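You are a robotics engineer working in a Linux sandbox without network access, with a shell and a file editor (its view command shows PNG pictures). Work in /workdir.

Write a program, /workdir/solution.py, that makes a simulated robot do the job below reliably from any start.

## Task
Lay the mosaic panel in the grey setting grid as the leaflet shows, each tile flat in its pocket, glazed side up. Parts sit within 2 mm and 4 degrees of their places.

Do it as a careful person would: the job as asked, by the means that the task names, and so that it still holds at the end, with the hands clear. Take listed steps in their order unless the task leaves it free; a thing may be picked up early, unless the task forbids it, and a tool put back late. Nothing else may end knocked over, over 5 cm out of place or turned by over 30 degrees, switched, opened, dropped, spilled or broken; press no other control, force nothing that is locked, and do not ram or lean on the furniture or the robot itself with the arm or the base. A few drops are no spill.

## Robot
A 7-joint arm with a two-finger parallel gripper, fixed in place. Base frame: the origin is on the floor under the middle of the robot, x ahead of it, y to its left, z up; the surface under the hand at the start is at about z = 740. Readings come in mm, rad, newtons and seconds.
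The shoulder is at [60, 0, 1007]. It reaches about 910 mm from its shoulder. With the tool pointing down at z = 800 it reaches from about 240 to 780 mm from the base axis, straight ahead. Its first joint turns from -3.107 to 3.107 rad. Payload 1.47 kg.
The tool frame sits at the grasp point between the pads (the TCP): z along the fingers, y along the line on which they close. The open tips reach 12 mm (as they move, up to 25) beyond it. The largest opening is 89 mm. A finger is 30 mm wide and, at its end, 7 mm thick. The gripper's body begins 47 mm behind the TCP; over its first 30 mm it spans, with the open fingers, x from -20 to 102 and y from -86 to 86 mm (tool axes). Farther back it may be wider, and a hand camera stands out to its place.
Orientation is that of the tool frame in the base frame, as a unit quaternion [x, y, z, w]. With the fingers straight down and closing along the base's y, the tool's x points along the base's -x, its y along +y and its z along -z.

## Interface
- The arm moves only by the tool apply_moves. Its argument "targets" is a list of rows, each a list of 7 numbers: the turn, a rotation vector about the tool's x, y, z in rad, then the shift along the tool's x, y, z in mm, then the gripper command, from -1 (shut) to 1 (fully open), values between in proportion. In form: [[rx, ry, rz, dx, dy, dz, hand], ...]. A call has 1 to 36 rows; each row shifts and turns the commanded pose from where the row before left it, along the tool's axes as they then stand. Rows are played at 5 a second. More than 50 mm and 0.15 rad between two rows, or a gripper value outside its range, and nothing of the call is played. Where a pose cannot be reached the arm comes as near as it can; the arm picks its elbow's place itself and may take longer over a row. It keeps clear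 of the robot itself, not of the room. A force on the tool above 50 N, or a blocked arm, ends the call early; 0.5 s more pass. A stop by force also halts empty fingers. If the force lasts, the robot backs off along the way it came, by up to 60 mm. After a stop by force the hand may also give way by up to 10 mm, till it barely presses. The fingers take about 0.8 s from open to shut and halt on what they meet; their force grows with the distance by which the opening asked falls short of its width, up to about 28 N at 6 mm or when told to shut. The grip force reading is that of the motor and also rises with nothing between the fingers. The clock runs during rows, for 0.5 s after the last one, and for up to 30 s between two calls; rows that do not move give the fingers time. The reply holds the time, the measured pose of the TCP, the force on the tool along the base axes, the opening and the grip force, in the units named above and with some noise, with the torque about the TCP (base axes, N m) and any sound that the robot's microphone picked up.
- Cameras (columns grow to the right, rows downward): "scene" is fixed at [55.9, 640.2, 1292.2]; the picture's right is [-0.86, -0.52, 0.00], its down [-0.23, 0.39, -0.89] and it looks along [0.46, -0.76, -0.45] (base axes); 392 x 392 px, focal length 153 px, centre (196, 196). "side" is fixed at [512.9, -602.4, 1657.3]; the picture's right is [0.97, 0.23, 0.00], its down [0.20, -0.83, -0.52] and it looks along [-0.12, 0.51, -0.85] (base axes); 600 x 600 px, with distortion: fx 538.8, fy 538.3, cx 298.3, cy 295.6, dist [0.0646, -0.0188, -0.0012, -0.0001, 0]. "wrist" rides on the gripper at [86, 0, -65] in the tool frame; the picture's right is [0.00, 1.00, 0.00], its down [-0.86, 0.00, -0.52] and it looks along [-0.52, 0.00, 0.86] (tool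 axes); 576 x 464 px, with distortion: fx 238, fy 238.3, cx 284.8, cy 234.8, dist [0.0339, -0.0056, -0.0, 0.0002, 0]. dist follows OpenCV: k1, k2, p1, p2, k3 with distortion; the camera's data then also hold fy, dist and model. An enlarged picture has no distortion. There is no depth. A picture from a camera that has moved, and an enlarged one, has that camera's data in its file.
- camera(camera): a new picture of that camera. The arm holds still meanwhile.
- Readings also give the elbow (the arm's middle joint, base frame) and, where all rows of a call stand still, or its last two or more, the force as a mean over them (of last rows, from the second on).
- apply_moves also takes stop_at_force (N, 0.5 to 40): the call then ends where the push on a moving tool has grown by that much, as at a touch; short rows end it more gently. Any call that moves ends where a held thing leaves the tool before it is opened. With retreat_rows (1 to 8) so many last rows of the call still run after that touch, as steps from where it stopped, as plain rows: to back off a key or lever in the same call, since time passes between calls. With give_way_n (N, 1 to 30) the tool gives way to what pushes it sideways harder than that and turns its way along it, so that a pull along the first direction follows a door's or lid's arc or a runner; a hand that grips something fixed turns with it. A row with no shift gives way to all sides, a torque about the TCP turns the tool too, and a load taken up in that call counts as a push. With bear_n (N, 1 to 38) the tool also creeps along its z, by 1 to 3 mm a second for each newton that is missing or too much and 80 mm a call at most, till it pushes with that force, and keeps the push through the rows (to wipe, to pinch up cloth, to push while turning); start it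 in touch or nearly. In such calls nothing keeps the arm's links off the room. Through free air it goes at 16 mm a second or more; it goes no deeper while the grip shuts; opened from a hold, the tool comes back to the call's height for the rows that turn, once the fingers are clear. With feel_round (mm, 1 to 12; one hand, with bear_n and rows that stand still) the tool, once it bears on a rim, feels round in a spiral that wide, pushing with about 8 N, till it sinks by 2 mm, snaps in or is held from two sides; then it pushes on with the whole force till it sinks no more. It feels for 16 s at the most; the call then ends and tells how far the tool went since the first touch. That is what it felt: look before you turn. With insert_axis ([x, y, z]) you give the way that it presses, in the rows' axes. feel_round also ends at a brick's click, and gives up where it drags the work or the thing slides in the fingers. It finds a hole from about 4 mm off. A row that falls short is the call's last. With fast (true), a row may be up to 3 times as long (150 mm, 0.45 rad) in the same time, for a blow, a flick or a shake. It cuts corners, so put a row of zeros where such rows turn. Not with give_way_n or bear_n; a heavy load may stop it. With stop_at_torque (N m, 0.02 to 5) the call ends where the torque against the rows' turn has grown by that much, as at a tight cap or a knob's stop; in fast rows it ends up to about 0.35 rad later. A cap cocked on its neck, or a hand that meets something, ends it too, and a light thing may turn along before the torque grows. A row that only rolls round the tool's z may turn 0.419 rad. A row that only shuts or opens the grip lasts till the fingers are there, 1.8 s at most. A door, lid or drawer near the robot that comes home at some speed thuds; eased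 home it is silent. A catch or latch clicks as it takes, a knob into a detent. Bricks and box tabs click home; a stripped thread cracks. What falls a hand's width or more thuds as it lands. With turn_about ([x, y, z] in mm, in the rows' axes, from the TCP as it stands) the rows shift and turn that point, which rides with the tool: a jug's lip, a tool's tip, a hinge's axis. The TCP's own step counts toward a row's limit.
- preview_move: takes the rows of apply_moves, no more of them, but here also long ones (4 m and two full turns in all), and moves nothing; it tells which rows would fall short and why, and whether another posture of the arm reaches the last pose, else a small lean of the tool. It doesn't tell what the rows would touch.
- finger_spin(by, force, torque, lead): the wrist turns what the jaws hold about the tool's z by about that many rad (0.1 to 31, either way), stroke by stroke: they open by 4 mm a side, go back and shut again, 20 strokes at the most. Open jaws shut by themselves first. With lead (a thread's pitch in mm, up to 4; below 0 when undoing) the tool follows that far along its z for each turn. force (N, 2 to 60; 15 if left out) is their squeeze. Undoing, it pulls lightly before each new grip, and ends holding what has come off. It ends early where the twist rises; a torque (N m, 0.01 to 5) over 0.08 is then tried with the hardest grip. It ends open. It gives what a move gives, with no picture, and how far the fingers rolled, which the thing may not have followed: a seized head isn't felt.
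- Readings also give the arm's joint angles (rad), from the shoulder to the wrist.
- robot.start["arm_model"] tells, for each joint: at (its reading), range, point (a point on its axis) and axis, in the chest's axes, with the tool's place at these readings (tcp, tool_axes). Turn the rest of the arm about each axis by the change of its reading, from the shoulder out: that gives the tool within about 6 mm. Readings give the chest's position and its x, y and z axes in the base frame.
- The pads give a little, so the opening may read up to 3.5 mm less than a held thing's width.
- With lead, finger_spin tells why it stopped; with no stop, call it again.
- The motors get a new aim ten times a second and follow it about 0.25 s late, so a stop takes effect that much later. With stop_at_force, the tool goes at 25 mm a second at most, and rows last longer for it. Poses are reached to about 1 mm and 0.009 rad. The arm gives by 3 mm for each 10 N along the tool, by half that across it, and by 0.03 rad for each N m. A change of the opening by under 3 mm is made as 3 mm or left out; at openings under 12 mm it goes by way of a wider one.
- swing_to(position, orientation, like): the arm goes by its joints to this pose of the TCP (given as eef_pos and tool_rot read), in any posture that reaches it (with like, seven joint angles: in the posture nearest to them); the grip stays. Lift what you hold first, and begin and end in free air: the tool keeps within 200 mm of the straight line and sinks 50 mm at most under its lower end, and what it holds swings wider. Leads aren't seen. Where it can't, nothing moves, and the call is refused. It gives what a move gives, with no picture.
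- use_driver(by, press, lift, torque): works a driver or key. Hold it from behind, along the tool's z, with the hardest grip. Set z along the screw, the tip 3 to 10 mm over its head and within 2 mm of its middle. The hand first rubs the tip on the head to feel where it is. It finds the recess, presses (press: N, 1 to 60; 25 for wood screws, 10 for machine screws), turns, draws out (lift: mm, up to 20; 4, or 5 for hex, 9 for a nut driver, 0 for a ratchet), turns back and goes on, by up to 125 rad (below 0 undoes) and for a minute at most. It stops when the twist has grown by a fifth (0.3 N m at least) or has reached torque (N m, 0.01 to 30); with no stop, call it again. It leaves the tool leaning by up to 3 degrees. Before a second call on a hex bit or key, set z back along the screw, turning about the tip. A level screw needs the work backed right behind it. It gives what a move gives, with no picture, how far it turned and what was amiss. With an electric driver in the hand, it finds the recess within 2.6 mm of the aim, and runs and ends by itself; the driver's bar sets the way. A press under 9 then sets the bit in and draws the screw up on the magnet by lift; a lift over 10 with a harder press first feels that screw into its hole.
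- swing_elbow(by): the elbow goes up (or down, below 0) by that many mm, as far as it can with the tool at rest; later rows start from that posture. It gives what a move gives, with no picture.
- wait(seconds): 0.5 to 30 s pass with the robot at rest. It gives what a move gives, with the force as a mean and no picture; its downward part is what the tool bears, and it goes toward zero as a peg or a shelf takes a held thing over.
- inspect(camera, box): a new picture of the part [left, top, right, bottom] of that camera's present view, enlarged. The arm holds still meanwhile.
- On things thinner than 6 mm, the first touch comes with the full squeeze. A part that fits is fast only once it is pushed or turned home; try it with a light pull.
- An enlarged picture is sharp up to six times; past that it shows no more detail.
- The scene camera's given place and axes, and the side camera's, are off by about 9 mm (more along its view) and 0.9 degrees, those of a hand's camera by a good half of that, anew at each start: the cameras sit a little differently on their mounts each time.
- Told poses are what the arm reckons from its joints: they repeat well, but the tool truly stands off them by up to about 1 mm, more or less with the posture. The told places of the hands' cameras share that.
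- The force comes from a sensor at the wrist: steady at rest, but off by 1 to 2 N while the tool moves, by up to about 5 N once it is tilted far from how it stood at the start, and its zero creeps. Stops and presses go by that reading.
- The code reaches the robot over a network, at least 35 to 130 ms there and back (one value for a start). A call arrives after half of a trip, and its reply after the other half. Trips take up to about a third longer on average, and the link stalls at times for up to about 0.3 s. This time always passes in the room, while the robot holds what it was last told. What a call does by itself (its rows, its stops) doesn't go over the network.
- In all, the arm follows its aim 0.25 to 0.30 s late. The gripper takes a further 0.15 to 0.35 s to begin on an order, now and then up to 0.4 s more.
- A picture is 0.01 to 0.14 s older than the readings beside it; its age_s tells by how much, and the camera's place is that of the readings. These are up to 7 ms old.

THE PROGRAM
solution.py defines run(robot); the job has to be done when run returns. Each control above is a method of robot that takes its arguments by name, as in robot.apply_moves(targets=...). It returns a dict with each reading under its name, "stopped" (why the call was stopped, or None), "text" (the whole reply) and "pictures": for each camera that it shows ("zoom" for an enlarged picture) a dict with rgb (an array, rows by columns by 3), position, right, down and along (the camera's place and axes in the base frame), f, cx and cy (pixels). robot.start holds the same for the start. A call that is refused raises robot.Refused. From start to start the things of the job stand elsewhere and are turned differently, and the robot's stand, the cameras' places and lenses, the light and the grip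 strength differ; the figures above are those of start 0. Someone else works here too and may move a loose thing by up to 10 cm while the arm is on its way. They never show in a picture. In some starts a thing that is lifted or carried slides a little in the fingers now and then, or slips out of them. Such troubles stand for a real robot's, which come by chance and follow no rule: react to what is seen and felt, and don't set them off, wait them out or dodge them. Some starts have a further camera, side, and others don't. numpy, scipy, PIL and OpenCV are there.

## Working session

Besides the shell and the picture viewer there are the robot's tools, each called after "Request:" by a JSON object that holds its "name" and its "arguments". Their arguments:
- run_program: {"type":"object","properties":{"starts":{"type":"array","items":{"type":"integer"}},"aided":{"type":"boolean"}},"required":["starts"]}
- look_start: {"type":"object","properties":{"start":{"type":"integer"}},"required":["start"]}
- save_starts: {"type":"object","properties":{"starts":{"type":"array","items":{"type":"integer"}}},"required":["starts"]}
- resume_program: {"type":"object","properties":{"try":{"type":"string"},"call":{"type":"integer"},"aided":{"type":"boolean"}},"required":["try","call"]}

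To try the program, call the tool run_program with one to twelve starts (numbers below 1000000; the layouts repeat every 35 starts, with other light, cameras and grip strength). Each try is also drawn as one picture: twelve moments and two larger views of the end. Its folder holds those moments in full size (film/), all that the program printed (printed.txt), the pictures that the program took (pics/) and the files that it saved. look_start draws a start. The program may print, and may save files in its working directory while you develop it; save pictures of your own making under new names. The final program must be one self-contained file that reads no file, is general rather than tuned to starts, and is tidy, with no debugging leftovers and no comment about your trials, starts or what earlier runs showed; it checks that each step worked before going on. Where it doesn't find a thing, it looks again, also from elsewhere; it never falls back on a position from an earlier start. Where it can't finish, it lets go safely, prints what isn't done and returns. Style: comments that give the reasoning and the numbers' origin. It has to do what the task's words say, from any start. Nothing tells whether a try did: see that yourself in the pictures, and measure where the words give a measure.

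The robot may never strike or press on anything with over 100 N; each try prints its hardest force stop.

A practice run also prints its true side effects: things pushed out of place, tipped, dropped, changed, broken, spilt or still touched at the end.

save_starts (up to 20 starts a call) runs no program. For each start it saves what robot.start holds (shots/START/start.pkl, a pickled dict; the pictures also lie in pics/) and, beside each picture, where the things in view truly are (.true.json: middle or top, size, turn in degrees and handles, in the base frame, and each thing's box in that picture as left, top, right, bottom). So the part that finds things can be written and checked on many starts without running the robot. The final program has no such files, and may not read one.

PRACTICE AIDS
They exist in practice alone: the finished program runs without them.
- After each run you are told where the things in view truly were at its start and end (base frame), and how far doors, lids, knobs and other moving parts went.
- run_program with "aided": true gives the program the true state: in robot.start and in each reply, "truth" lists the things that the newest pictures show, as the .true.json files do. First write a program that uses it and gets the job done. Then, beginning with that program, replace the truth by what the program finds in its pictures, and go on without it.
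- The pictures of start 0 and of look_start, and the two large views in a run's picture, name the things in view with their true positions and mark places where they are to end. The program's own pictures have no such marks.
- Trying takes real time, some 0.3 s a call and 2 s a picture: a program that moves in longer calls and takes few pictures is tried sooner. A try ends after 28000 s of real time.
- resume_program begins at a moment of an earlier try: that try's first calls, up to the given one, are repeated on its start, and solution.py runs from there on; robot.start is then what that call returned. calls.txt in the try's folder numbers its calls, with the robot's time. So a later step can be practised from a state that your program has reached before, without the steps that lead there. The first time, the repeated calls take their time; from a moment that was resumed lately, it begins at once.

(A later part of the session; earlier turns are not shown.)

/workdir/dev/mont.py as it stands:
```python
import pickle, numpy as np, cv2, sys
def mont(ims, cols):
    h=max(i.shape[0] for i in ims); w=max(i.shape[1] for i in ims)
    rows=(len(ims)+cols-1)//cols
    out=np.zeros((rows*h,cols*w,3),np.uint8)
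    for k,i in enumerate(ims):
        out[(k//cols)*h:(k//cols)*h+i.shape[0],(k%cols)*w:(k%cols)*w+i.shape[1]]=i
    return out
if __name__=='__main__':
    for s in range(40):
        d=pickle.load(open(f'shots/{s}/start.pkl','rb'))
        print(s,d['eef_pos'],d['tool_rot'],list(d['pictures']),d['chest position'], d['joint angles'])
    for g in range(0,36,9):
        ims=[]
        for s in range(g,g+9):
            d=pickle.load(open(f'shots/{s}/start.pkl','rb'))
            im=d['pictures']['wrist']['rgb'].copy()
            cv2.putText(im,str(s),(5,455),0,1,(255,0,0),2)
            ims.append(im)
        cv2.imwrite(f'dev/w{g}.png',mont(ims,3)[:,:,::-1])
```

View /workdir/dev/s0.png

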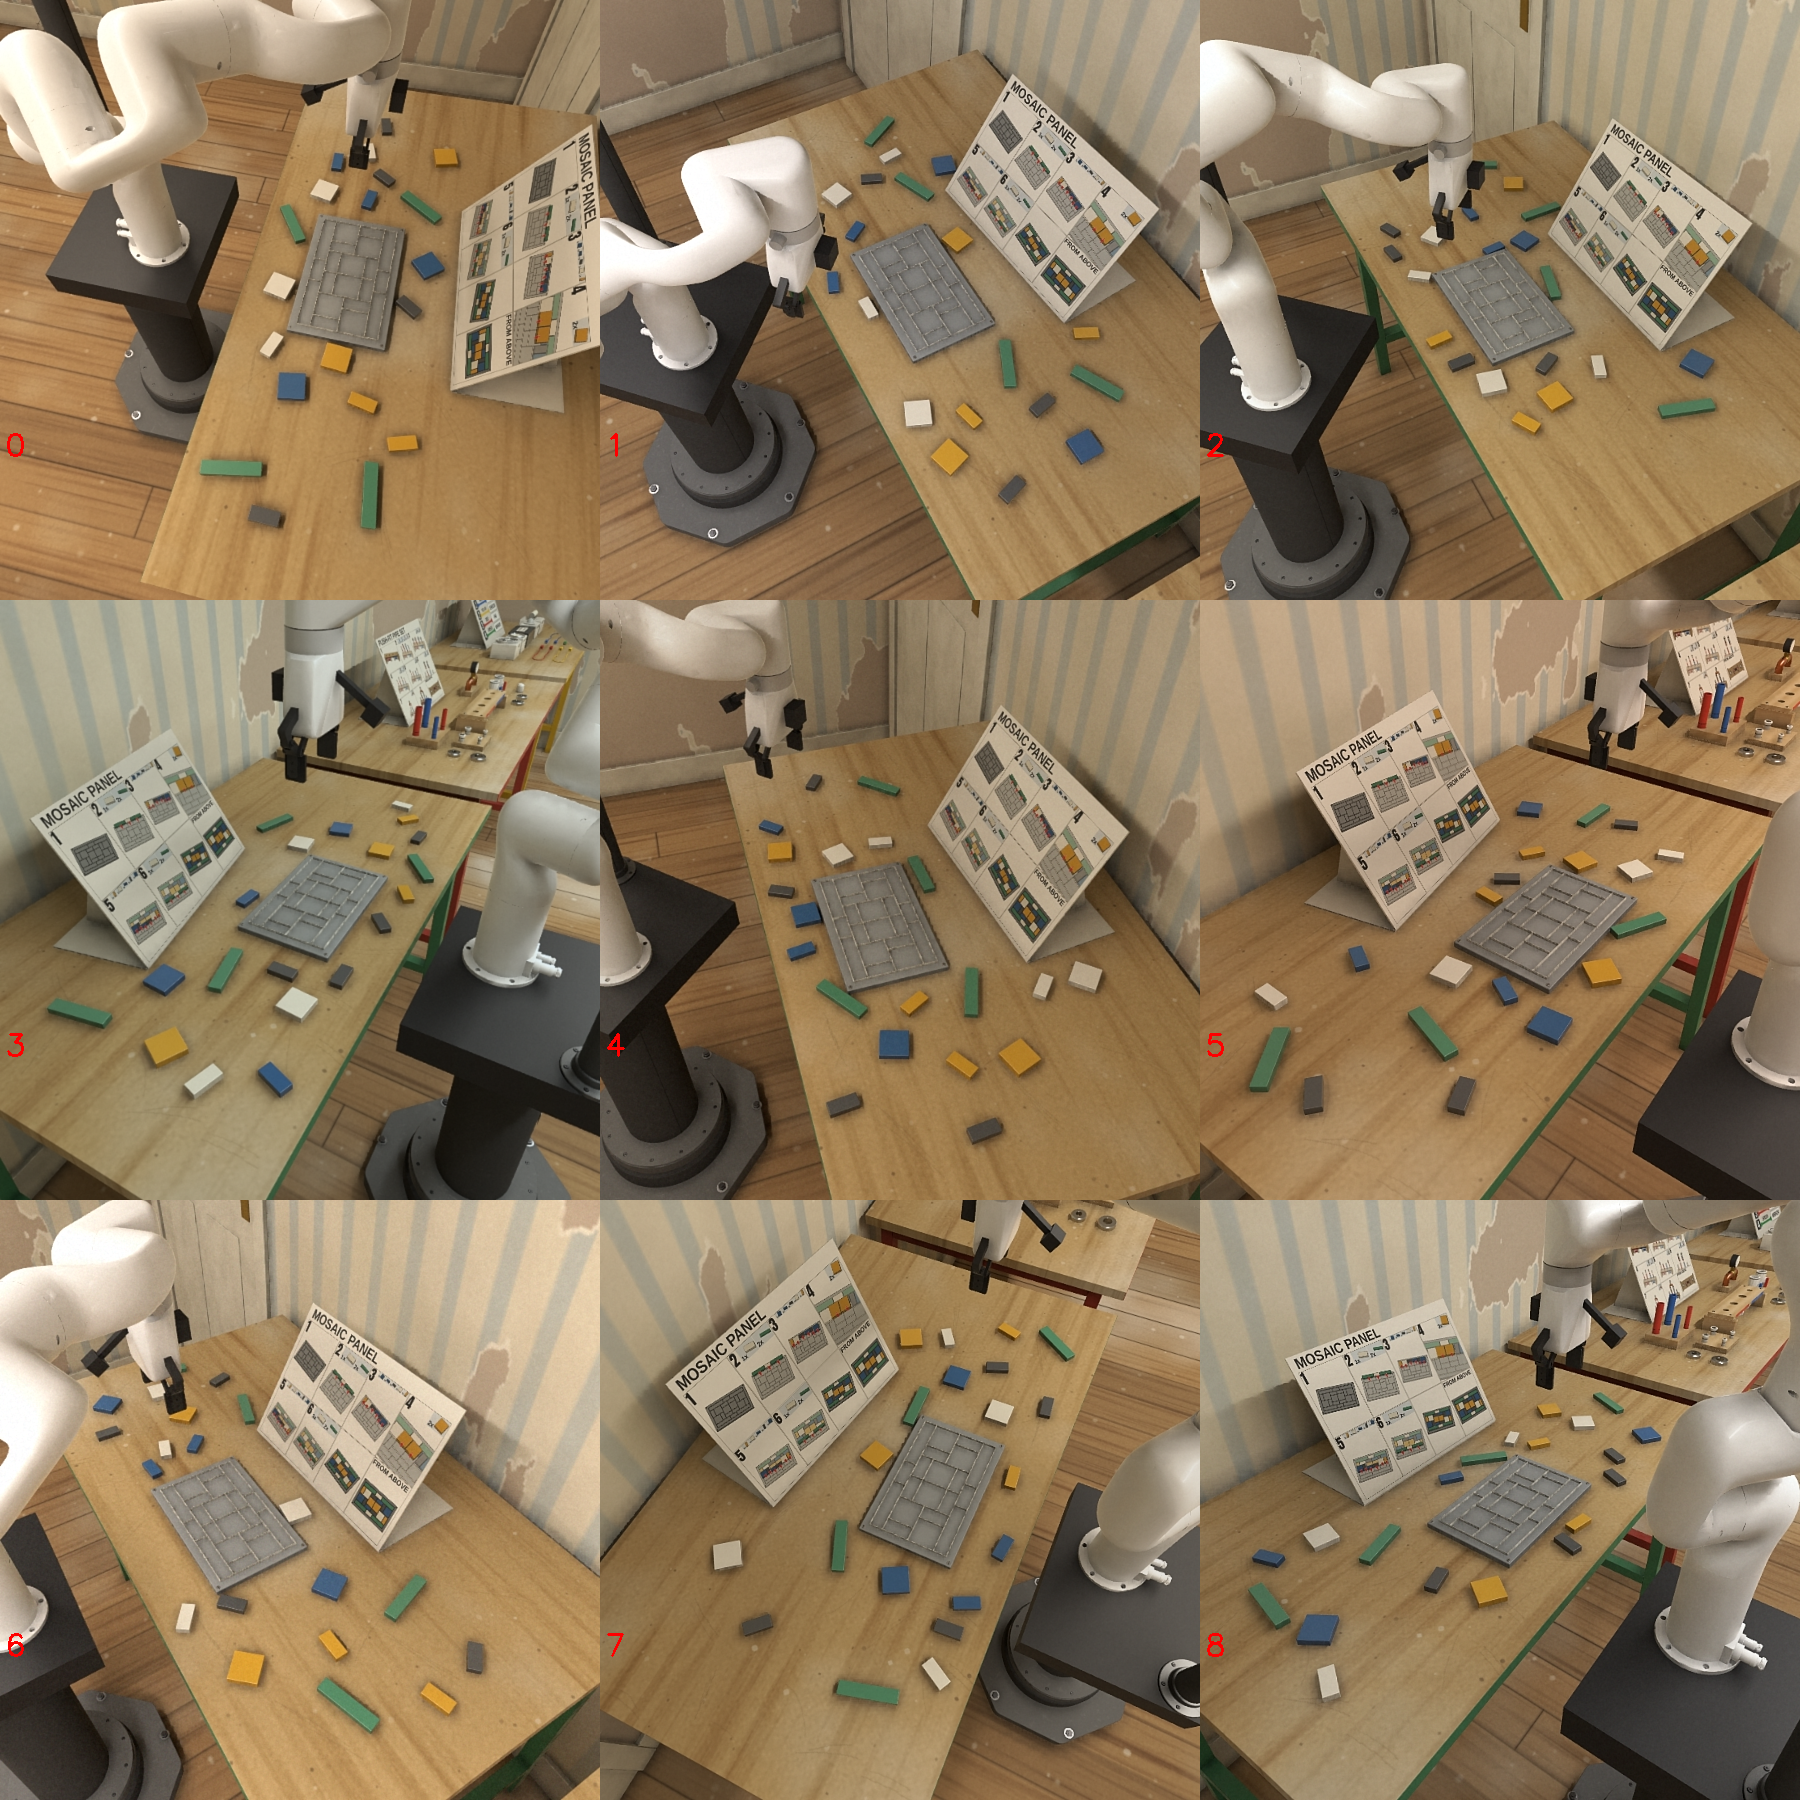

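```bash
cd /workdir; python3 - <<'E'
import json,collections,glob
allk=collections.Counter()
for s in range(40):
    th={}
    for c in ['scene','wrist','side']:
        j=json.load(open(f'shots/{s}/pics/000_{c}.true.json'))
        for k in j: allk[k]+=1
        for t in j['things']:
            th[(t['name'],tuple(t.get('centre',t.get('top',[0]))))]=t
            for k in t: allk[k]+=1
    cn=collections.Counter(k[0] for k in th)
    import numpy as np
    P=np.array([k[1] for k in th if 'tile' in k[0] or 'strip' in k[0]])
    r=np.hypot(P[:,0],P[:,1]); a=np.degrees(np.arctan2(P[:,1],P[:,0]))
    print(s,len(th),set(t['tilt'] for t in th.values()),set(P[:,2]),'r',r.min().round(),r.max().round(),'a',a.min().round(),a.max().round(), [ (k,v) for k,v in cn.items() if 'tile' not in k and 'strip' not in k])
print(allk)
print(cn)
E
```

```text
0 16 {0} {np.float64(746.0)} r 338.0 725.0 a -49.0 44.0 []
1 16 {0} {np.float64(746.0)} r 364.0 868.0 a -7.0 64.0 []
2 16 {0} {np.float64(746.0)} r 404.0 859.0 a 5.0 81.0 []
3 16 {0} {np.float64(746.0)} r 278.0 629.0 a -49.0 55.0 []
4 16 {0} {np.float64(746.0)} r 361.0 900.0 a -6.0 81.0 []
5 16 {0} {np.float64(746.0)} r 329.0 805.0 a -44.0 42.0 []
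6 16 {0} {np.float64(746.0)} r 346.0 812.0 a -44.0 49.0 []
7 16 {0} {np.float64(746.0)} r 258.0 763.0 a -47.0 41.0 []
8 16 {0} {np.float64(746.0)} r 326.0 775.0 a -54.0 32.0 []
9 16 {0} {np.float64(746.0)} r 423.0 753.0 a 3.0 88.0 []
10 16 {0} {np.float64(746.0)} r 374.0 826.0 a -52.0 47.0 []
11 16 {0} {np.float64(746.0)} r 257.0 809.0 a -52.0 43.0 []
12 16 {0} {np.float64(746.0)} r 318.0 863.0 a -32.0 50.0 []
13 16 {0} {np.float64(746.0)} r 297.0 821.0 a -36.0 59.0 []
14 16 {0} {np.float64(746.0)} r 322.0 852.0 a -55.0 35.0 []
15 16 {0} {np.float64(746.0)} r 271.0 826.0 a -51.0 38.0 []
16 16 {0} {np.float64(746.0)} r 445.0 915.0 a -39.0 30.0 []
17 16 {0} {np.float64(746.0)} r 276.0 748.0 a -36.0 57.0 []
18 16 {0} {np.float64(746.0)} r 376.0 822.0 a 2.0 82.0 []
19 16 {0} {np.float64(746.0)} r 405.0 880.0 a -36.0 38.0 []
20 16 {0} {np.float64(746.0)} r 321.0 784.0 a -52.0 43.0 []
21 16 {0} {np.float64(746.0)} r 367.0 828.0 a 4.0 78.0 []
22 16 {0} {np.float64(746.0)} r 386.0 832.0 a 3.0 79.0 []
23 16 {0} {np.float64(746.0)} r 344.0 832.0 a -57.0 43.0 []
24 16 {0} {np.float64(746.0)} r 381.0 866.0 a -3.0 89.0 []
25 16 {0} {np.float64(746.0)} r 387.0 842.0 a -4.0 91.0 []
26 16 {0} {np.float64(746.0)} r 418.0 872.0 a 3.0 82.0 []
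27 16 {0} {np.float64(746.0)} r 365.0 843.0 a -6.0 81.0 []
28 16 {0} {np.float64(746.0)} r 357.0 739.0 a 0.0 93.0 []
29 16 {0} {np.float64(746.0)} r 317.0 815.0 a -50.0 45.0 []
30 16 {0} {np.float64(746.0)} r 331.0 847.0 a -49.0 38.0 []
31 16 {0} {np.float64(746.0)} r 281.0 809.0 a -59.0 48.0 []
32 16 {0} {np.float64(746.0)} r 350.0 798.0 a -55.0 35.0 []
33 16 {0} {np.float64(746.0)} r 369.0 834.0 a 2.0 82.0 []
34 16 {0} {np.float64(746.0)} r 273.0 780.0 a -44.0 47.0 []
35 16 {0} {np.float64(746.0)} r 338.0 725.0 a -49.0 44.0 []
36 16 {0} {np.float64(746.0)} r 364.0 868.0 a -7.0 64.0 []
37 16 {0} {np.float64(746.0)} r 404.0 859.0 a 5.0 81.0 []
38 16 {0} {np.float64(746.0)} r 278.0 629.0 a -49.0 55.0 []
39 16 {0} {np.float64(746.0)} r 361.0 900.0 a -6.0 81.0 []
Counter({'name': 1920, 'centre': 1920, 'size': 1920, 'yaw': 1920, 'tilt': 1920, 'foot_top_z': 1920, 'box': 1676, 'time_s': 120, 'things': 120})
Counter({'grey half tile': 4, 'green border strip': 2, 'white square tile': 2, 'blue half tile': 2, 'blue square tile': 2, 'yellow square tile': 2, 'white half tile': 1, 'yellow half tile': 1})
```

```bash
cd /workdir; cat > solution.py <<'E'
import numpy as np, pickle
from scipy.spatial.transform import Rotation as R
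def run(robot):
    print([m for m in dir(robot) if not m.startswith('_')])
    print(robot.start.get('truth'))
    r=robot.inspect(camera='side',box=[70,90,310,370])
    print(r['text']); print({k:v for k,v in r['pictures']['zoom'].items() if k!='rgb'}, r['pictures']['zoom']['rgb'].shape)
    r=robot.apply_moves(targets=[[0,0,0,0,0,0,1]])
    print(r['text'], list(r['pictures']))
    r=robot.camera(camera='wrist')
    print(r['text'], list(r['pictures']))
    r=robot.inspect(camera='wrist',box=[200,200,400,400])
    print(r['text']); print({k:v for k,v in r['pictures']['zoom'].items() if k!='rgb'}, r['pictures']['zoom']['rgb'].shape)
    r=robot.preview_move(targets=[[0,0,0,0,0,100,1],[0,0,0,-600,0,0,1]])
    print(r)
E
```

```text
(no output)
```

Request:
{"name": "run_program", "arguments": {"starts": [7], "aided": true}}

```text
start 7: the program ran to its end; ended at 1 s after 5 calls; force stops 0; side effects: none; picture: runs/003_start7/film.png
truly, at the start (base frame, mm): green border strip middle [528.0, -164.0, 746.0], turned -87.0 degrees; white half tile middle [541.0, -369.0, 746.0], turned 124.0 degrees; green border strip middle [525.0, 190.0, 746.0], turned 113.0 degrees; yellow half tile middle [421.0, -445.0, 746.0], turned -16.0 degrees; white square tile middle [704.0, 294.0, 746.0], turned 127.0 degrees; grey half tile middle [276.0, -275.0, 746.0], turned 98.0 degrees; blue half tile middle [271.0, 193.0, 746.0], turned 26.0 degrees; grey half tile middle [408.0, -335.0, 746.0], turned 21.0 degrees; blue square tile middle [479.0, -272.0, 746.0], turned -88.0 degrees; yellow square tile middle [618.0, -332.0, 746.0], turned 119.0 degrees; yellow square tile middle [551.0, -16.0, 746.0], turned 164.0 degrees; blue square tile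 middle [403.0, 208.0, 746.0], turned -62.0 degrees; grey half tile middle [282.0, 249.0, 746.0], turned 5.0 degrees; blue half tile middle [249.0, 67.0, 746.0], turned -97.0 degrees; grey half tile middle [585.0, 381.0, 746.0], turned 44.0 degrees; white square tile middle [362.0, -220.0, 746.0], turned 91.0 degrees
truly, at the end (base frame, mm): green border strip middle [528.0, -164.0, 746.0], turned -87.0 degrees; white half tile middle [541.0, -369.0, 746.0], turned 124.0 degrees; green border strip middle [525.0, 190.0, 746.0], turned 113.0 degrees; yellow half tile middle [421.0, -445.0, 746.0], turned -16.0 degrees; white square tile middle [704.0, 294.0, 746.0], turned 127.0 degrees; grey half tile middle [276.0, -275.0, 746.0], turned 98.0 degrees; blue half tile middle [271.0, 193.0, 746.0], turned 26.0 degrees; grey half tile middle [408.0, -335.0, 746.0], turned 21.0 degrees; blue square tile middle [479.0, -272.0, 746.0], turned -88.0 degrees; yellow square tile middle [618.0, -332.0, 746.0], turned 119.0 degrees; yellow square tile middle [551.0, -16.0, 746.0], turned 164.0 degrees; blue square tile middle [403.0, 208.0, 746.0], turned -62.0 degrees; grey half tile middle [282.0, 249.0, 746.0], turned 5.0 degrees; blue half tile middle [249.0, 67.0, 746.0], turned -97.0 degrees; grey half tile middle [585.0, 381.0, 746.0], turned 44.0 degrees; white square tile middle [362.0, -220.0, 746.0], turned 91.0 degrees
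ould fall short': 'row 2 (row 2: the arm is stretched; short by 351.0 mm and 0.0 rad; no clear posture reaches the last pose from here)', 'truth': [{'name': 'green border strip', 'centre': [528.0, -164.0, 746.0], 'size': [101.0, 23.0, 12.0], 'yaw': -87.0, 'tilt': 0, 'foot_top_z': [740.0, 752.0]}, {'name': 'white half tile', 'centre': [541.0, -369.0, 746.0], 'size': [49.0, 23.0, 12.0], 'yaw': 124.0, 'tilt': 0, 'foot_top_z': [740.0, 752.0]}, {'name': 'green border strip', 'centre': [525.0, 190.0, 746.0], 'size': [101.0, 23.0, 12.0], 'yaw': 113.0, 'tilt': 0, 'foot_top_z': [740.0, 752.0]}, {'name': 'yellow half tile', 'centre': [421.0, -445.0, 746.0], 'size': [49.0, 23.0, 12.0], 'yaw': -16.0, 'tilt': 0, 'foot_top_z': [740.0, 752.0]}, {'name': 'white square tile', 'centre': [704.0, 294.0, 746.0], 'size': [49.0, 49.0, 12.0], 'yaw': 127.0, 'tilt': 0, 'foot_top_z': [740.0, 752.0]}, {'name': 'grey half tile', 'centre': [276.0, -275.0, 746.0], 'size': [49.0, 23.0, 12.0], 'yaw': 98.0, 'tilt': 0, 'foot_top_z': [740.0, 752.0]}, {'name': 'blue half tile', 'centre': [271.0, 193.0, 746.0], 'size': [49.0, 23.0, 12.0], 'yaw': 26.0, 'tilt': 0, 'foot_top_z': [740.0, 752.0]}, {'name': 'grey half tile', 'centre': [408.0, -335.0, 746.0], 'size': [49.0, 23.0, 12.0], 'yaw': 21.0, 'tilt': 0, 'foot_top_z': [740.0, 752.0]}, {'name': 'blue square tile', 'centre': [479.0, -272.0, 746.0], 'size': [49.0, 49.0, 12.0], 'yaw': -88.0, 'tilt': 0, 'foot_top_z': [740.0, 752.0]}, {'name': 'yellow square tile', 'centre': [618.0, -332.0, 746.0], 'size': [49.0, 49.0, 12.0], 'yaw': 119.0, 'tilt': 0, 'foot_top_z': [740.0, 752.0]}, {'name': 'yellow square tile', 'centre': [551.0, -16.0, 746.0], 'size': [49.0, 49.0, 12.0], 'yaw': 164.0, 'tilt': 0, 'foot_top_z': [740.0, 752.0]}, {'name': 'blue square tile', 'centre':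 [403.0, 208.0, 746.0], 'size': [49.0, 49.0, 12.0], 'yaw': -62.0, 'tilt': 0, 'foot_top_z': [740.0, 752.0]}, {'name': 'grey half tile', 'centre': [282.0, 249.0, 746.0], 'size': [49.0, 23.0, 12.0], 'yaw': 5.0, 'tilt': 0, 'foot_top_z': [740.0, 752.0]}, {'name': 'blue half tile', 'centre': [249.0, 67.0, 746.0], 'size': [49.0, 23.0, 12.0], 'yaw': -97.0, 'tilt': 0, 'foot_top_z': [740.0, 752.0]}, {'name': 'grey half tile', 'centre': [585.0, 381.0, 746.0], 'size': [49.0, 23.0, 12.0], 'yaw': 44.0, 'tilt': 0, 'foot_top_z': [740.0, 752.0]}, {'name': 'white square tile', 'centre': [362.0, -220.0, 746.0], 'size': [49.0, 49.0, 12.0], 'yaw': 91.0, 'tilt': 0, 'foot_top_z': [740.0, 752.0]}], 'pictures': {}}
```

```bash
cd /workdir; ls -R runs/003_start7; cut -c1-600 runs/003_start7/printed.txt; cat runs/003_start7/calls.txt
```

```text
runs/003_start7:
calls.txt
film
film.png
pics
printed.txt
solution.py

runs/003_start7/film:
00_0s.png
01_0s.png
02_0s.png
03_0s.png
04_0s.png
05_0s.png
06_1s.png
07_1s.png
08_1s.png
09_1s.png
10_1s.png
11_1s.png

runs/003_start7/pics:
000_scene.json
000_scene.png
000_side.json
000_side.png
000_wrist.json
000_wrist.png
001_zoom.json
001_zoom.png
003_wrist.json
003_wrist.png
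004_zoom.json
004_zoom.png
['Refused', 'start']
[{'name': 'green border strip', 'centre': [528.0, -164.0, 746.0], 'size': [101.0, 23.0, 12.0], 'yaw': -87.0, 'tilt': 0, 'foot_top_z': [740.0, 752.0]}, {'name': 'white half tile', 'centre': [541.0, -369.0, 746.0], 'size': [49.0, 23.0, 12.0], 'yaw': 124.0, 'tilt': 0, 'foot_top_z': [740.0, 752.0]}, {'name': 'green border strip', 'centre': [525.0, 190.0, 746.0], 'size': [101.0, 23.0, 12.0], 'yaw': 113.0, 'tilt': 0, 'foot_top_z': [740.0, 752.0]}, {'name': 'yellow half tile', 'centre': [421.0, -445.0, 746.0], 'size': [49.0, 23.0, 12.0], 'yaw': -16.0, 'tilt': 0, 'foot_top_z': [740.0, 752.0]}, {'name'
2.16 times; it has an f, cx and cy of its own
{'position': array([ 254.6,  493.5, 1689. ]), 'right': array([-0.9049, -0.4256,  0.    ]), 'down': array([-0.3756,  0.7986, -0.4703]), 'along': array([ 0.2001, -0.4256, -0.8825]), 'f': 1168.3, 'cx': 530.7, 'cy': 439.4, 'age_s': 0.1} (600, 600, 3)
t: 0.8
eef_pos: [452.3, -284.1, 1034.0]
tool_rot: [0.0, 1.0, 0.0, 0.0]
ft_force: [0.1, 0.0, 0.0]
mean force: [0.07, -0.04, -0.02]
moment: [0.0, 0.02, 0.0]
width: 88.8
finger_force: 0.1
joint angles: [-0.606, 0.017, -0.023, 1.829, 0.0, 1.295, 2.515]
elbow: [106.9, -33.9, 1299.1]
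joints allow a turn about the tool's z of: [0.524, -5.585]
chest position: [-0.1, -0.1, 1007.0]
chest axes: [[1.0, 0.0, 0.0], [0.0, 1.0, 0.0], [0.0, 0.0, 1.0]] []
taken ['wrist']
2.33 times; it has an f, cx and cy of its own
{'position': array([ 365.4, -284.3, 1097.4]), 'right': array([ 1.e-03,  1.e+00, -6.e-04]), 'down': array([ 8.557e-01, -5.000e-04,  5.176e-01]), 'along': array([ 0.5176, -0.001 , -0.8557]), 'f': 555.6, 'cx': 253.1, 'cy': 81.0, 'age_s': 0.044} (461, 576, 3)
{'stopped': None, 'text': 'would fall short: row 2 (row 2: the arm is stretched; short by 351.0 mm and 0.0 rad; no clear posture reaches the last pose from here)', 'would fall short': 'row 2 (row 2: the arm is stretched; short by 351.0 mm and 0.0 rad; no clear posture reaches the last pose from here)', 'truth': [{'name': 'green border strip', 'centre': [528.0, -164.0, 746.0], 'size': [101.0, 23.0, 12.0], 'yaw': -87.0, 'tilt': 0, 'foot_top_z': [740.0, 752.0]}, {'name': 'white half tile', 'centre': [541.0, -369.0, 746.0], 'size': [49.0, 23.0, 12.0], 'yaw': 124.0, 'tilt': 0, 'foot_top_z': [740.0,
1 0.1 s inspect
2 0.8 s apply_moves
3 0.9 s camera
4 0.9 s inspect
5 1.0 s preview_move
```

View /workdir/runs/003_start7/pics/001_zoom.png

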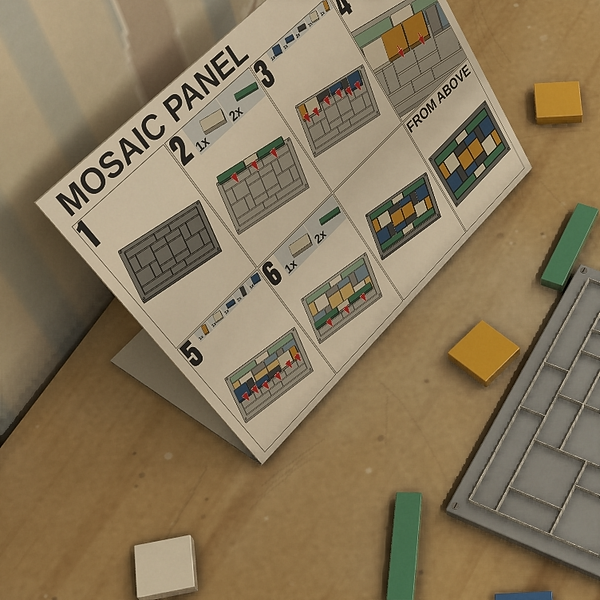

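View /workdir/runs/003_start7/film.png

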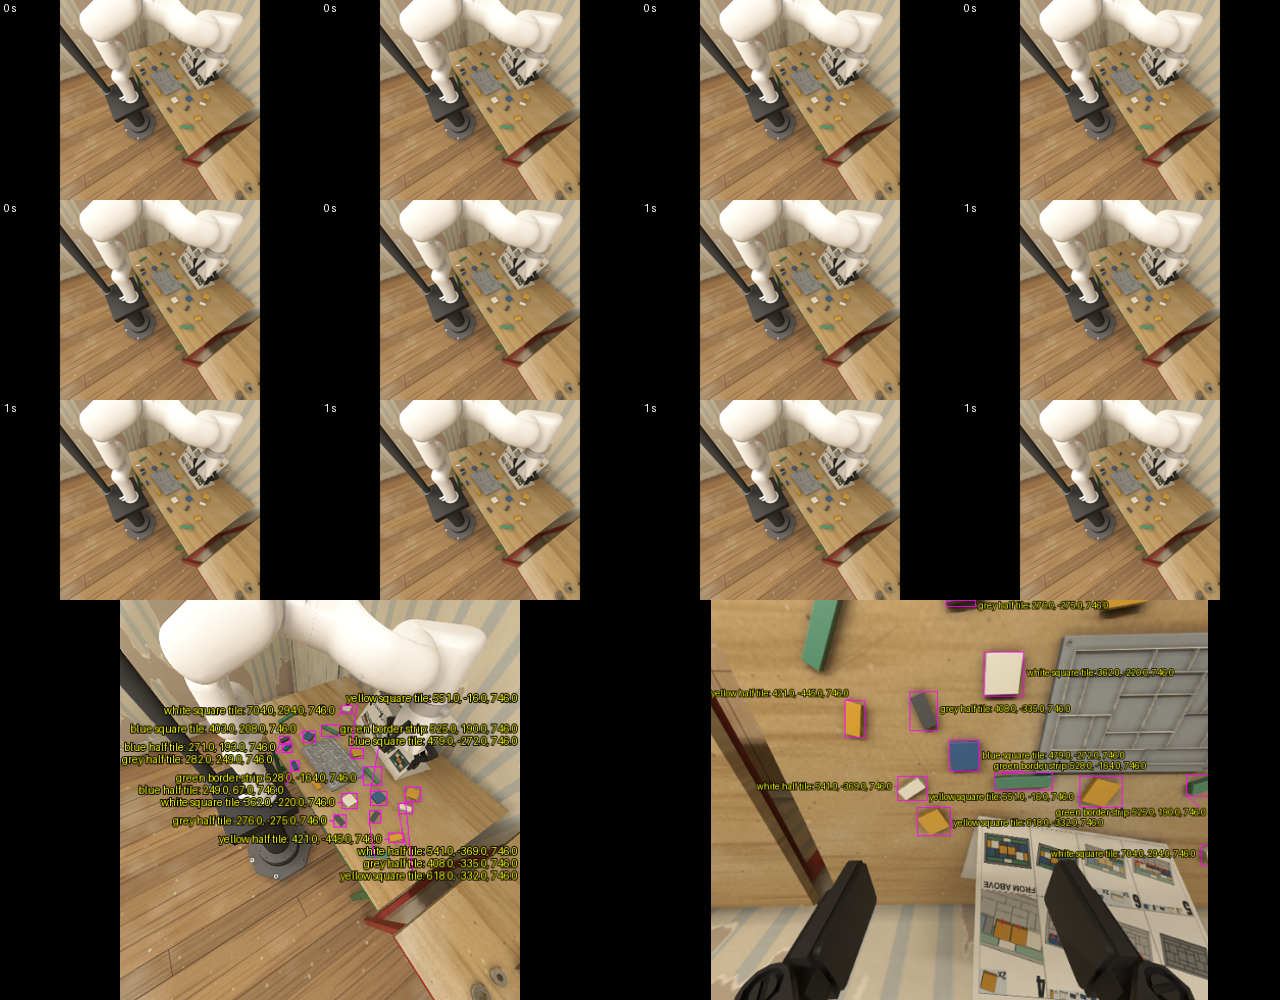

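```bash
cd /workdir; cat > dev/base.py <<'E'
import numpy as np, pickle, cv2
from scipy.spatial.transform import Rotation as R
def down(yaw, pitch=0):
    # tool x along -(cos yaw, sin yaw)
    return R.from_euler('z',yaw).as_matrix()@R.from_euler('y',-pitch).as_matrix()@np.diag([-1.,1,-1])
class Arm:
    def __init__(s,robot):
        s.r=robot; s.last=robot.start
        s.p=np.array(robot.start['eef_pos']); s.R=R.from_quat(robot.start['tool_rot']).as_matrix(); s.g=1
    def go(s,p,Rm=None,g=None,step=45,**kw):
        p=np.array(p,float); Rm=s.R if Rm is None else Rm; g=s.g if g is None else g
        rv=R.from_matrix(s.R.T@Rm).as_rotvec()
        n=int(max(1,np.ceil(np.linalg.norm(p-s.p)/step),np.ceil(np.linalg.norm(rv)/0.14)))
        rows=[];Rc=s.R
        for i in range(n):
            rows.append([*(rv/n),*(Rc.T@(p-s.p)/n),g]); Rc=Rc@R.from_rotvec(rv/n).as_matrix()
        rows=[[float(v) for v in r] for r in rows]
        s.last=s.r.apply_moves(targets=rows,**kw)
        s.p=p;s.R=Rm;s.g=g
        return s.last
E
cat dev/base.py > solution.py; cat >> solution.py <<'E'
def run(robot):
    a=Arm(robot)
    r=a.go([480,40,1000],down(0,0.5)); print(r['text'])
    robot.camera(camera='wrist')
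    for l in range(100,400,100):
        for t in range(90,330,80):
            robot.inspect(camera='wrist',box=[l,t,l+110,t+88])
    r=a.go([450,0,900],down(0,-0.54)); print(r['text'])
    robot.camera(camera='wrist')
    robot.inspect(camera='wrist',box=[100,40,476,340])
E
```

```text
(no output)
```

Request:
{"name": "run_program", "arguments": {"starts": [7]}}

```text
start 7: the program ran to its end; ended at 5 s after 14 calls; force stops 0; side effects: none; picture: runs/004_start7/film.png
truly, at the start (base frame, mm): green border strip middle [528.0, -164.0, 746.0], turned -87.0 degrees; white half tile middle [541.0, -369.0, 746.0], turned 124.0 degrees; green border strip middle [525.0, 190.0, 746.0], turned 113.0 degrees; yellow half tile middle [421.0, -445.0, 746.0], turned -16.0 degrees; white square tile middle [704.0, 294.0, 746.0], turned 127.0 degrees; grey half tile middle [276.0, -275.0, 746.0], turned 98.0 degrees; blue half tile middle [271.0, 193.0, 746.0], turned 26.0 degrees; grey half tile middle [408.0, -335.0, 746.0], turned 21.0 degrees; blue square tile middle [479.0, -272.0, 746.0], turned -88.0 degrees; yellow square tile middle [618.0, -332.0, 746.0], turned 119.0 degrees; yellow square tile middle [551.0, -16.0, 746.0], turned 164.0 degrees; blue square tile middle [403.0, 208.0, 746.0], turned -62.0 degrees; grey half tile middle [282.0, 249.0, 746.0], turned 5.0 degrees; blue half tile middle [249.0, 67.0, 746.0], turned -97.0 degrees; grey half tile middle [585.0, 381.0, 746.0], turned 44.0 degrees; white square tile middle [362.0, -220.0, 746.0], turned 91.0 degrees
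truly, at the end (base frame, mm): green border strip middle [528.0, -164.0, 746.0], turned -87.0 degrees; white half tile middle [541.0, -369.0, 746.0], turned 124.0 degrees; green border strip middle [525.0, 190.0, 746.0], turned 113.0 degrees; yellow half tile middle [421.0, -445.0, 746.0], turned -16.0 degrees; white square tile middle [704.0, 294.0, 746.0], turned 127.0 degrees; grey half tile middle [276.0, -275.0, 746.0], turned 98.0 degrees; blue half tile middle [271.0, 193.0, 746.0], turned 26.0 degrees; grey half tile middle [408.0, -335.0, 746.0], turned 21.0 degrees; blue square tile middle [479.0, -272.0, 746.0], turned -88.0 degrees; yellow square tile middle [618.0, -332.0, 746.0], turned 119.0 degrees; yellow square tile middle [551.0, -16.0, 746.0], turned 164.0 degrees; blue square tile middle [403.0, 208.0, 746.0], turned -62.0 degrees; grey half tile middle [282.0, 249.0, 746.0], turned 5.0 degrees; blue half tile middle [249.0, 67.0, 746.0], turned -97.0 degrees; grey half tile middle [585.0, 381.0, 746.0], turned 44.0 degrees; white square tile middle [362.0, -220.0, 746.0], turned 91.0 degrees
t: 2.2
eef_pos: [479.6, 39.6, 999.4]
tool_rot: [0.002, 0.969, -0.001, 0.249]
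ft_force: [0.2, 0.1, -0.3]
moment: [0.0, 0.0, -0.01]
width: 88.8
finger_force: 0.0
joint angles: [-0.417, -0.581, 0.517, 2.602, 0.417, 0.581, 2.948]
elbow: [-42.1, 73.3, 1277.1]
joints allow a turn about the tool's z of: [0.175, -6.283]
chest position: [-0.1, -0.1, 1007.0]
chest axes: [[1.0, 0.0, 0.0], [0.0, 1.0, 0.0], [0.0, 0.0, 1.0]]
t: 4.9
eef_pos: [450.8, -0.2, 900.1]
tool_rot: [-0.002, 0.964, -0.001, -0.267]
ft_force: [0.7, -0.1, 0.1]
moment: [-0.01, 0.06, -0.01]
width: 88.8
finger_force: 0.0
joint angles: [-2.168, -0.511, 2.012, 1.89, 0.335, 1.588, 2.817]
elbow: [190.9, 108.1, 1252.0]
joints allow a turn about the tool's z of: [1.047, -6.109]
chest position: [-0.1, -0.2, 1007.0]
chest axes: [[1.0, -0.0001, 0.0], [0.0001, 1.0, 0.0], [0.0, 0.0, 1.0]]
```

```bash
cd /workdir; ls runs/004_start7/pics; python3 - <<'E'
import sys; sys.path.insert(0,'dev')
from mont import *
import glob
fs=sorted(glob.glob('runs/004_start7/pics/*.png'))[3:]
ims=[cv2.imread(f) for f in fs]
z=[cv2.rotate(i,cv2.ROTATE_180) for i in ims[1:10]]
z=[z[i] for i in [8,5,2,7,4,1,6,3,0]]
cv2.imwrite('dev/a.png',mont(z,3))
cv2.imwrite('dev/b.png',mont([ims[0]]+ims[10:],3))
E
```

```text
000_scene.json
000_scene.png
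000_side.json
000_side.png
000_wrist.json
000_wrist.png
002_wrist.json
002_wrist.png
003_zoom.json
003_zoom.png
004_zoom.json
004_zoom.png
005_zoom.json
005_zoom.png
006_zoom.json
006_zoom.png
007_zoom.json
007_zoom.png
008_zoom.json
008_zoom.png
009_zoom.json
009_zoom.png
010_zoom.json
010_zoom.png
011_zoom.json
011_zoom.png
013_wrist.json
013_wrist.png
014_zoom.json
014_zoom.png
```

View /workdir/dev/a.png

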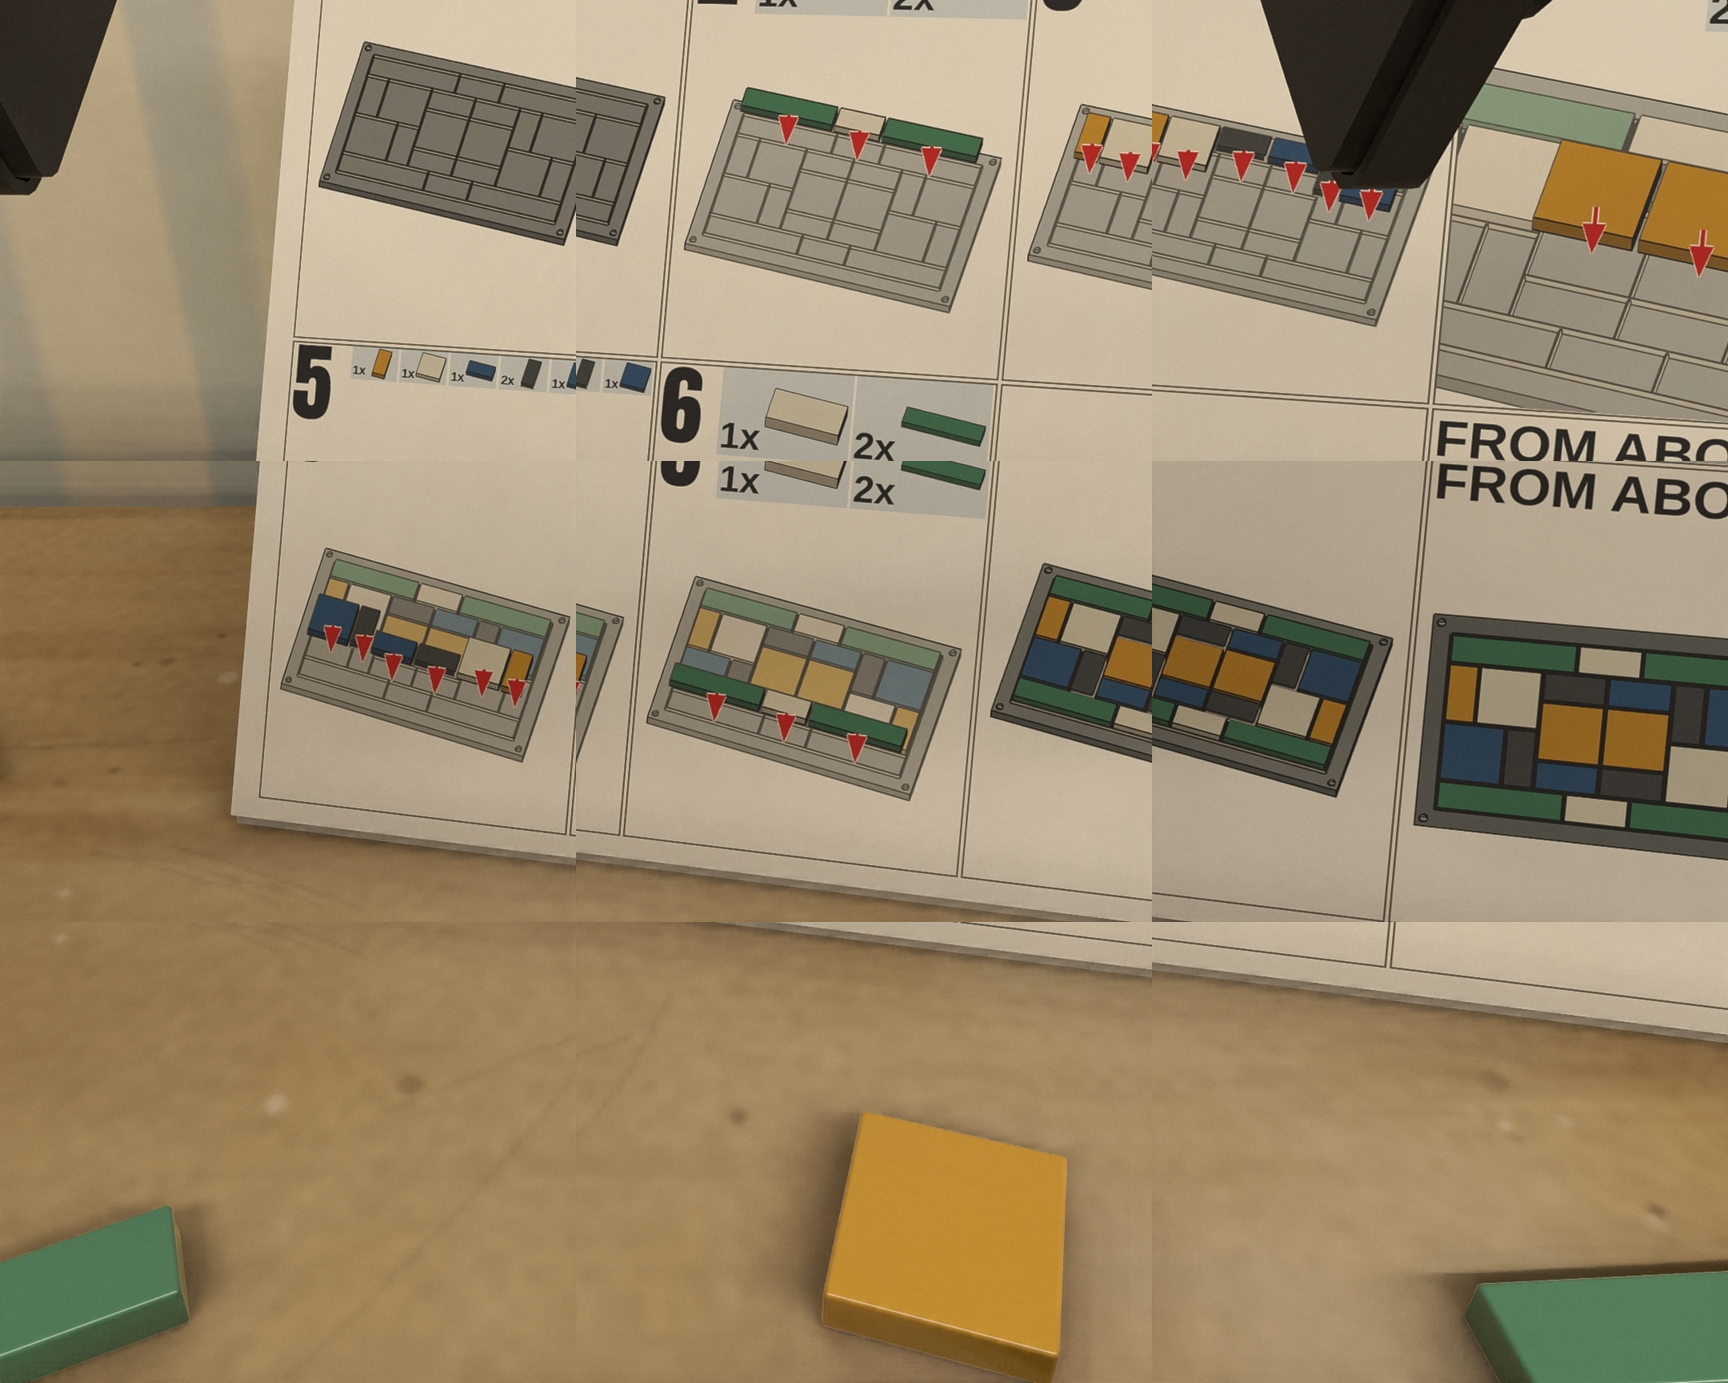

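View /workdir/dev/b.png

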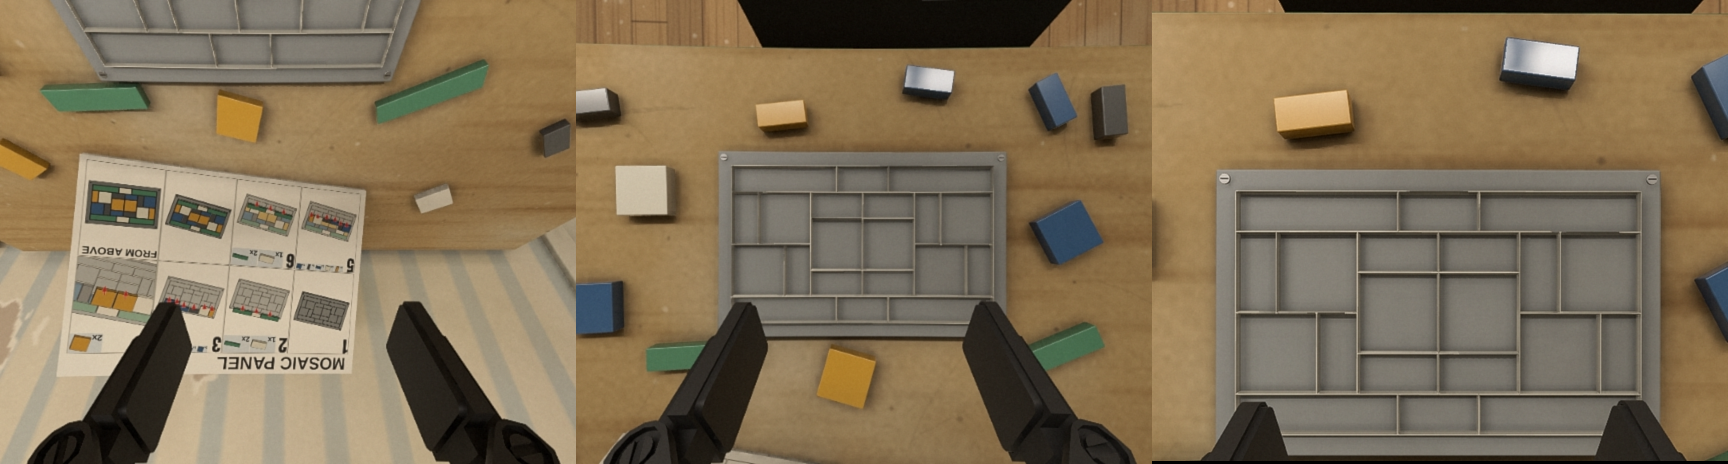

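```bash
cd /workdir; cat > dev/cam.py <<'E'
import numpy as np, json, cv2
def load(path):
    j=json.load(open(path+'.json')); j['rgb']=cv2.imread(path+'.png')[:,:,::-1].copy(); return j
def KD(p):
    K=np.array([[p['f'],0,p['cx']],[0,p.get('fy',p['f']),p['cy']],[0,0,1.]]); return K,np.array(p.get('dist',np.zeros(5)),float)
def Rc(p): return np.array([p['right'],p['down'],p['along']],float).T
def back(p,uv,z):
    K,D=KD(p); n=cv2.undistortPoints(np.array(uv,float).reshape(-1,1,2),K,D).reshape(-1,2)
    d=np.c_[n,np.ones(len(n))]@Rc(p).T; c=np.array(p['position'])
    return c+d*((z-c[2])/d[:,2])[:,None]
def proj(p,P):
    K,D=KD(p); q=(np.array(P,float).reshape(-1,3)-p['position'])@Rc(p)
    return cv2.projectPoints(q,np.zeros(3),np.zeros(3),K,D)[0].reshape(-1,2)
E
python3 - <<'E'
import sys; sys.path.insert(0,'dev')
from cam import *
p=load('runs/004_start7/pics/014_zoom')
print(p['position'],p['f'])
print(back(p,[[65,171],[507,171],[84,192],[487,192],[84,433],[487,433]],748).round(1))
for s in range(35):
    j=json.load(open(f'shots/{s}/pics/000_side.true.json'))['things']
    P=np.array([t['centre'] for t in j]); r=np.hypot(P[:,0]-60,P[:,1])
    o=np.argsort(-r)
    print(s,[(int(r[i]),j[i]['name'].split()[1][:2]) for i in o[:5] if r[i]>690],int(r.min()))
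E
```

```text
[409.4, -0.8, 998.4] 371.5
[[ 324.8 -148.8  748. ]
 [ 324.1  149.   748. ]
 [ 338.9 -135.9  748. ]
 [ 338.3  135.6  748. ]
 [ 501.6 -135.6  748. ]
 [ 500.5  136.2  748. ]]
0 [] 278
1 [(808, 'bo'), (793, 'sq'), (708, 'ha'), (705, 'sq'), (691, 'ha')] 318
2 [(819, 'bo'), (802, 'sq'), (791, 'sq')] 348
3 [] 218
4 [(844, 'sq'), (768, 'ha'), (737, 'sq'), (721, 'ha')] 326
5 [(752, 'sq')] 269
6 [(764, 'ha'), (728, 'ha')] 294
7 [(707, 'sq')] 200
8 [(736, 'bo'), (716, 'sq'), (712, 'ha')] 267
9 [(726, 'bo'), (692, 'sq')] 378
10 [(770, 'ha'), (769, 'ha'), (760, 'bo')] 319
11 [(761, 'sq'), (742, 'ha'), (702, 'bo')] 199
12 [(814, 'ha'), (786, 'ha')] 259
13 [(778, 'sq'), (716, 'ha'), (693, 'ha')] 237
14 [(799, 'ha'), (741, 'ha'), (718, 'sq')] 261
15 [(775, 'sq')] 212
16 [(859, 'sq'), (828, 'ha'), (827, 'sq'), (722, 'sq')] 386
17 [(691, 'ha')] 216
18 [(766, 'bo')] 327
19 [(826, 'ha'), (791, 'ha'), (725, 'sq'), (698, 'bo')] 345
20 [(731, 'bo'), (707, 'ha')] 262
21 [(802, 'sq'), (769, 'ha'), (762, 'ha')] 325
22 [(811, 'sq'), (761, 'ha'), (737, 'ha'), (700, 'sq')] 336
23 [(772, 'ha'), (754, 'ha')] 284
24 [(809, 'ha'), (807, 'sq'), (699, 'ha')] 338
25 [(791, 'sq'), (783, 'ha'), (772, 'bo'), (730, 'ha'), (693, 'sq')] 343
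26 [(813, 'sq')] 379
27 [(783, 'sq'), (776, 'ha'), (773, 'bo'), (710, 'ha')] 317
28 [(716, 'ha')] 321
29 [(759, 'sq'), (700, 'bo')] 257
30 [(801, 'ha'), (724, 'bo'), (711, 'sq'), (699, 'sq')] 272
31 [(762, 'ha'), (740, 'sq')] 224
32 [(744, 'bo'), (703, 'ha'), (695, 'sq')] 294
33 [(778, 'sq'), (744, 'ha')] 317
34 [(725, 'bo'), (711, 'sq')] 215
```

```bash
cd /workdir; cat dev/base.py > solution.py; cat >> solution.py <<'E'
def touch(a,x,y,z0,z1,g,yaw=0,name=''):
    a.go([a.p[0],a.p[1],max(a.p[2],z0+15)])
    a.go([x,y,z0+15],down(yaw),g)
    a.go([x,y,z0]); a.r.wait(seconds=0.8)
    r=a.go([x,y,z1],step=1.0,stop_at_force=3)
    w=a.r.wait(seconds=0.6)
    print(name,g,r['stopped'],r['eef_pos'],r['ft_force'],w['eef_pos'],w['ft_force'],w['width'])
    a.p=np.array(w['eef_pos']); a.go([x,y,z0+15])
def run(robot):
    a=Arm(robot)
    r=a.go([450,0,900],down(0))
    touch(a,560,90,775,745,-1,name='table')
    touch(a,560,90,775,745,-0.45,name='table')
    touch(a,560,90,775,745,0.1,name='table')
    touch(a,560,90,775,745,0.3,name='table')
    touch(a,580,90,775,745,1,name='table')
    touch(a,420,26,790,760,-1,name='floor')
    touch(a,420,0,790,760,-1,name='wall')
    touch(a,420,141,790,760,-1,name='rim')
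    a.go([420,0,800],down(0),1)
    robot.camera(camera='wrist')
    robot.inspect(camera='wrist',box=[220,180,350,285])
    a.go([335,135,790],down(0.6,0.5),1)
    robot.camera(camera='wrist')
    robot.inspect(camera='wrist',box=[220,180,350,285])
    robot.inspect(camera='wrist',box=[220,90,350,195])
    a.go([420,0,800],down(0),-1)
    robot.wait(seconds=1)
    robot.camera(camera='wrist')
E
```

```text
(no output)
```

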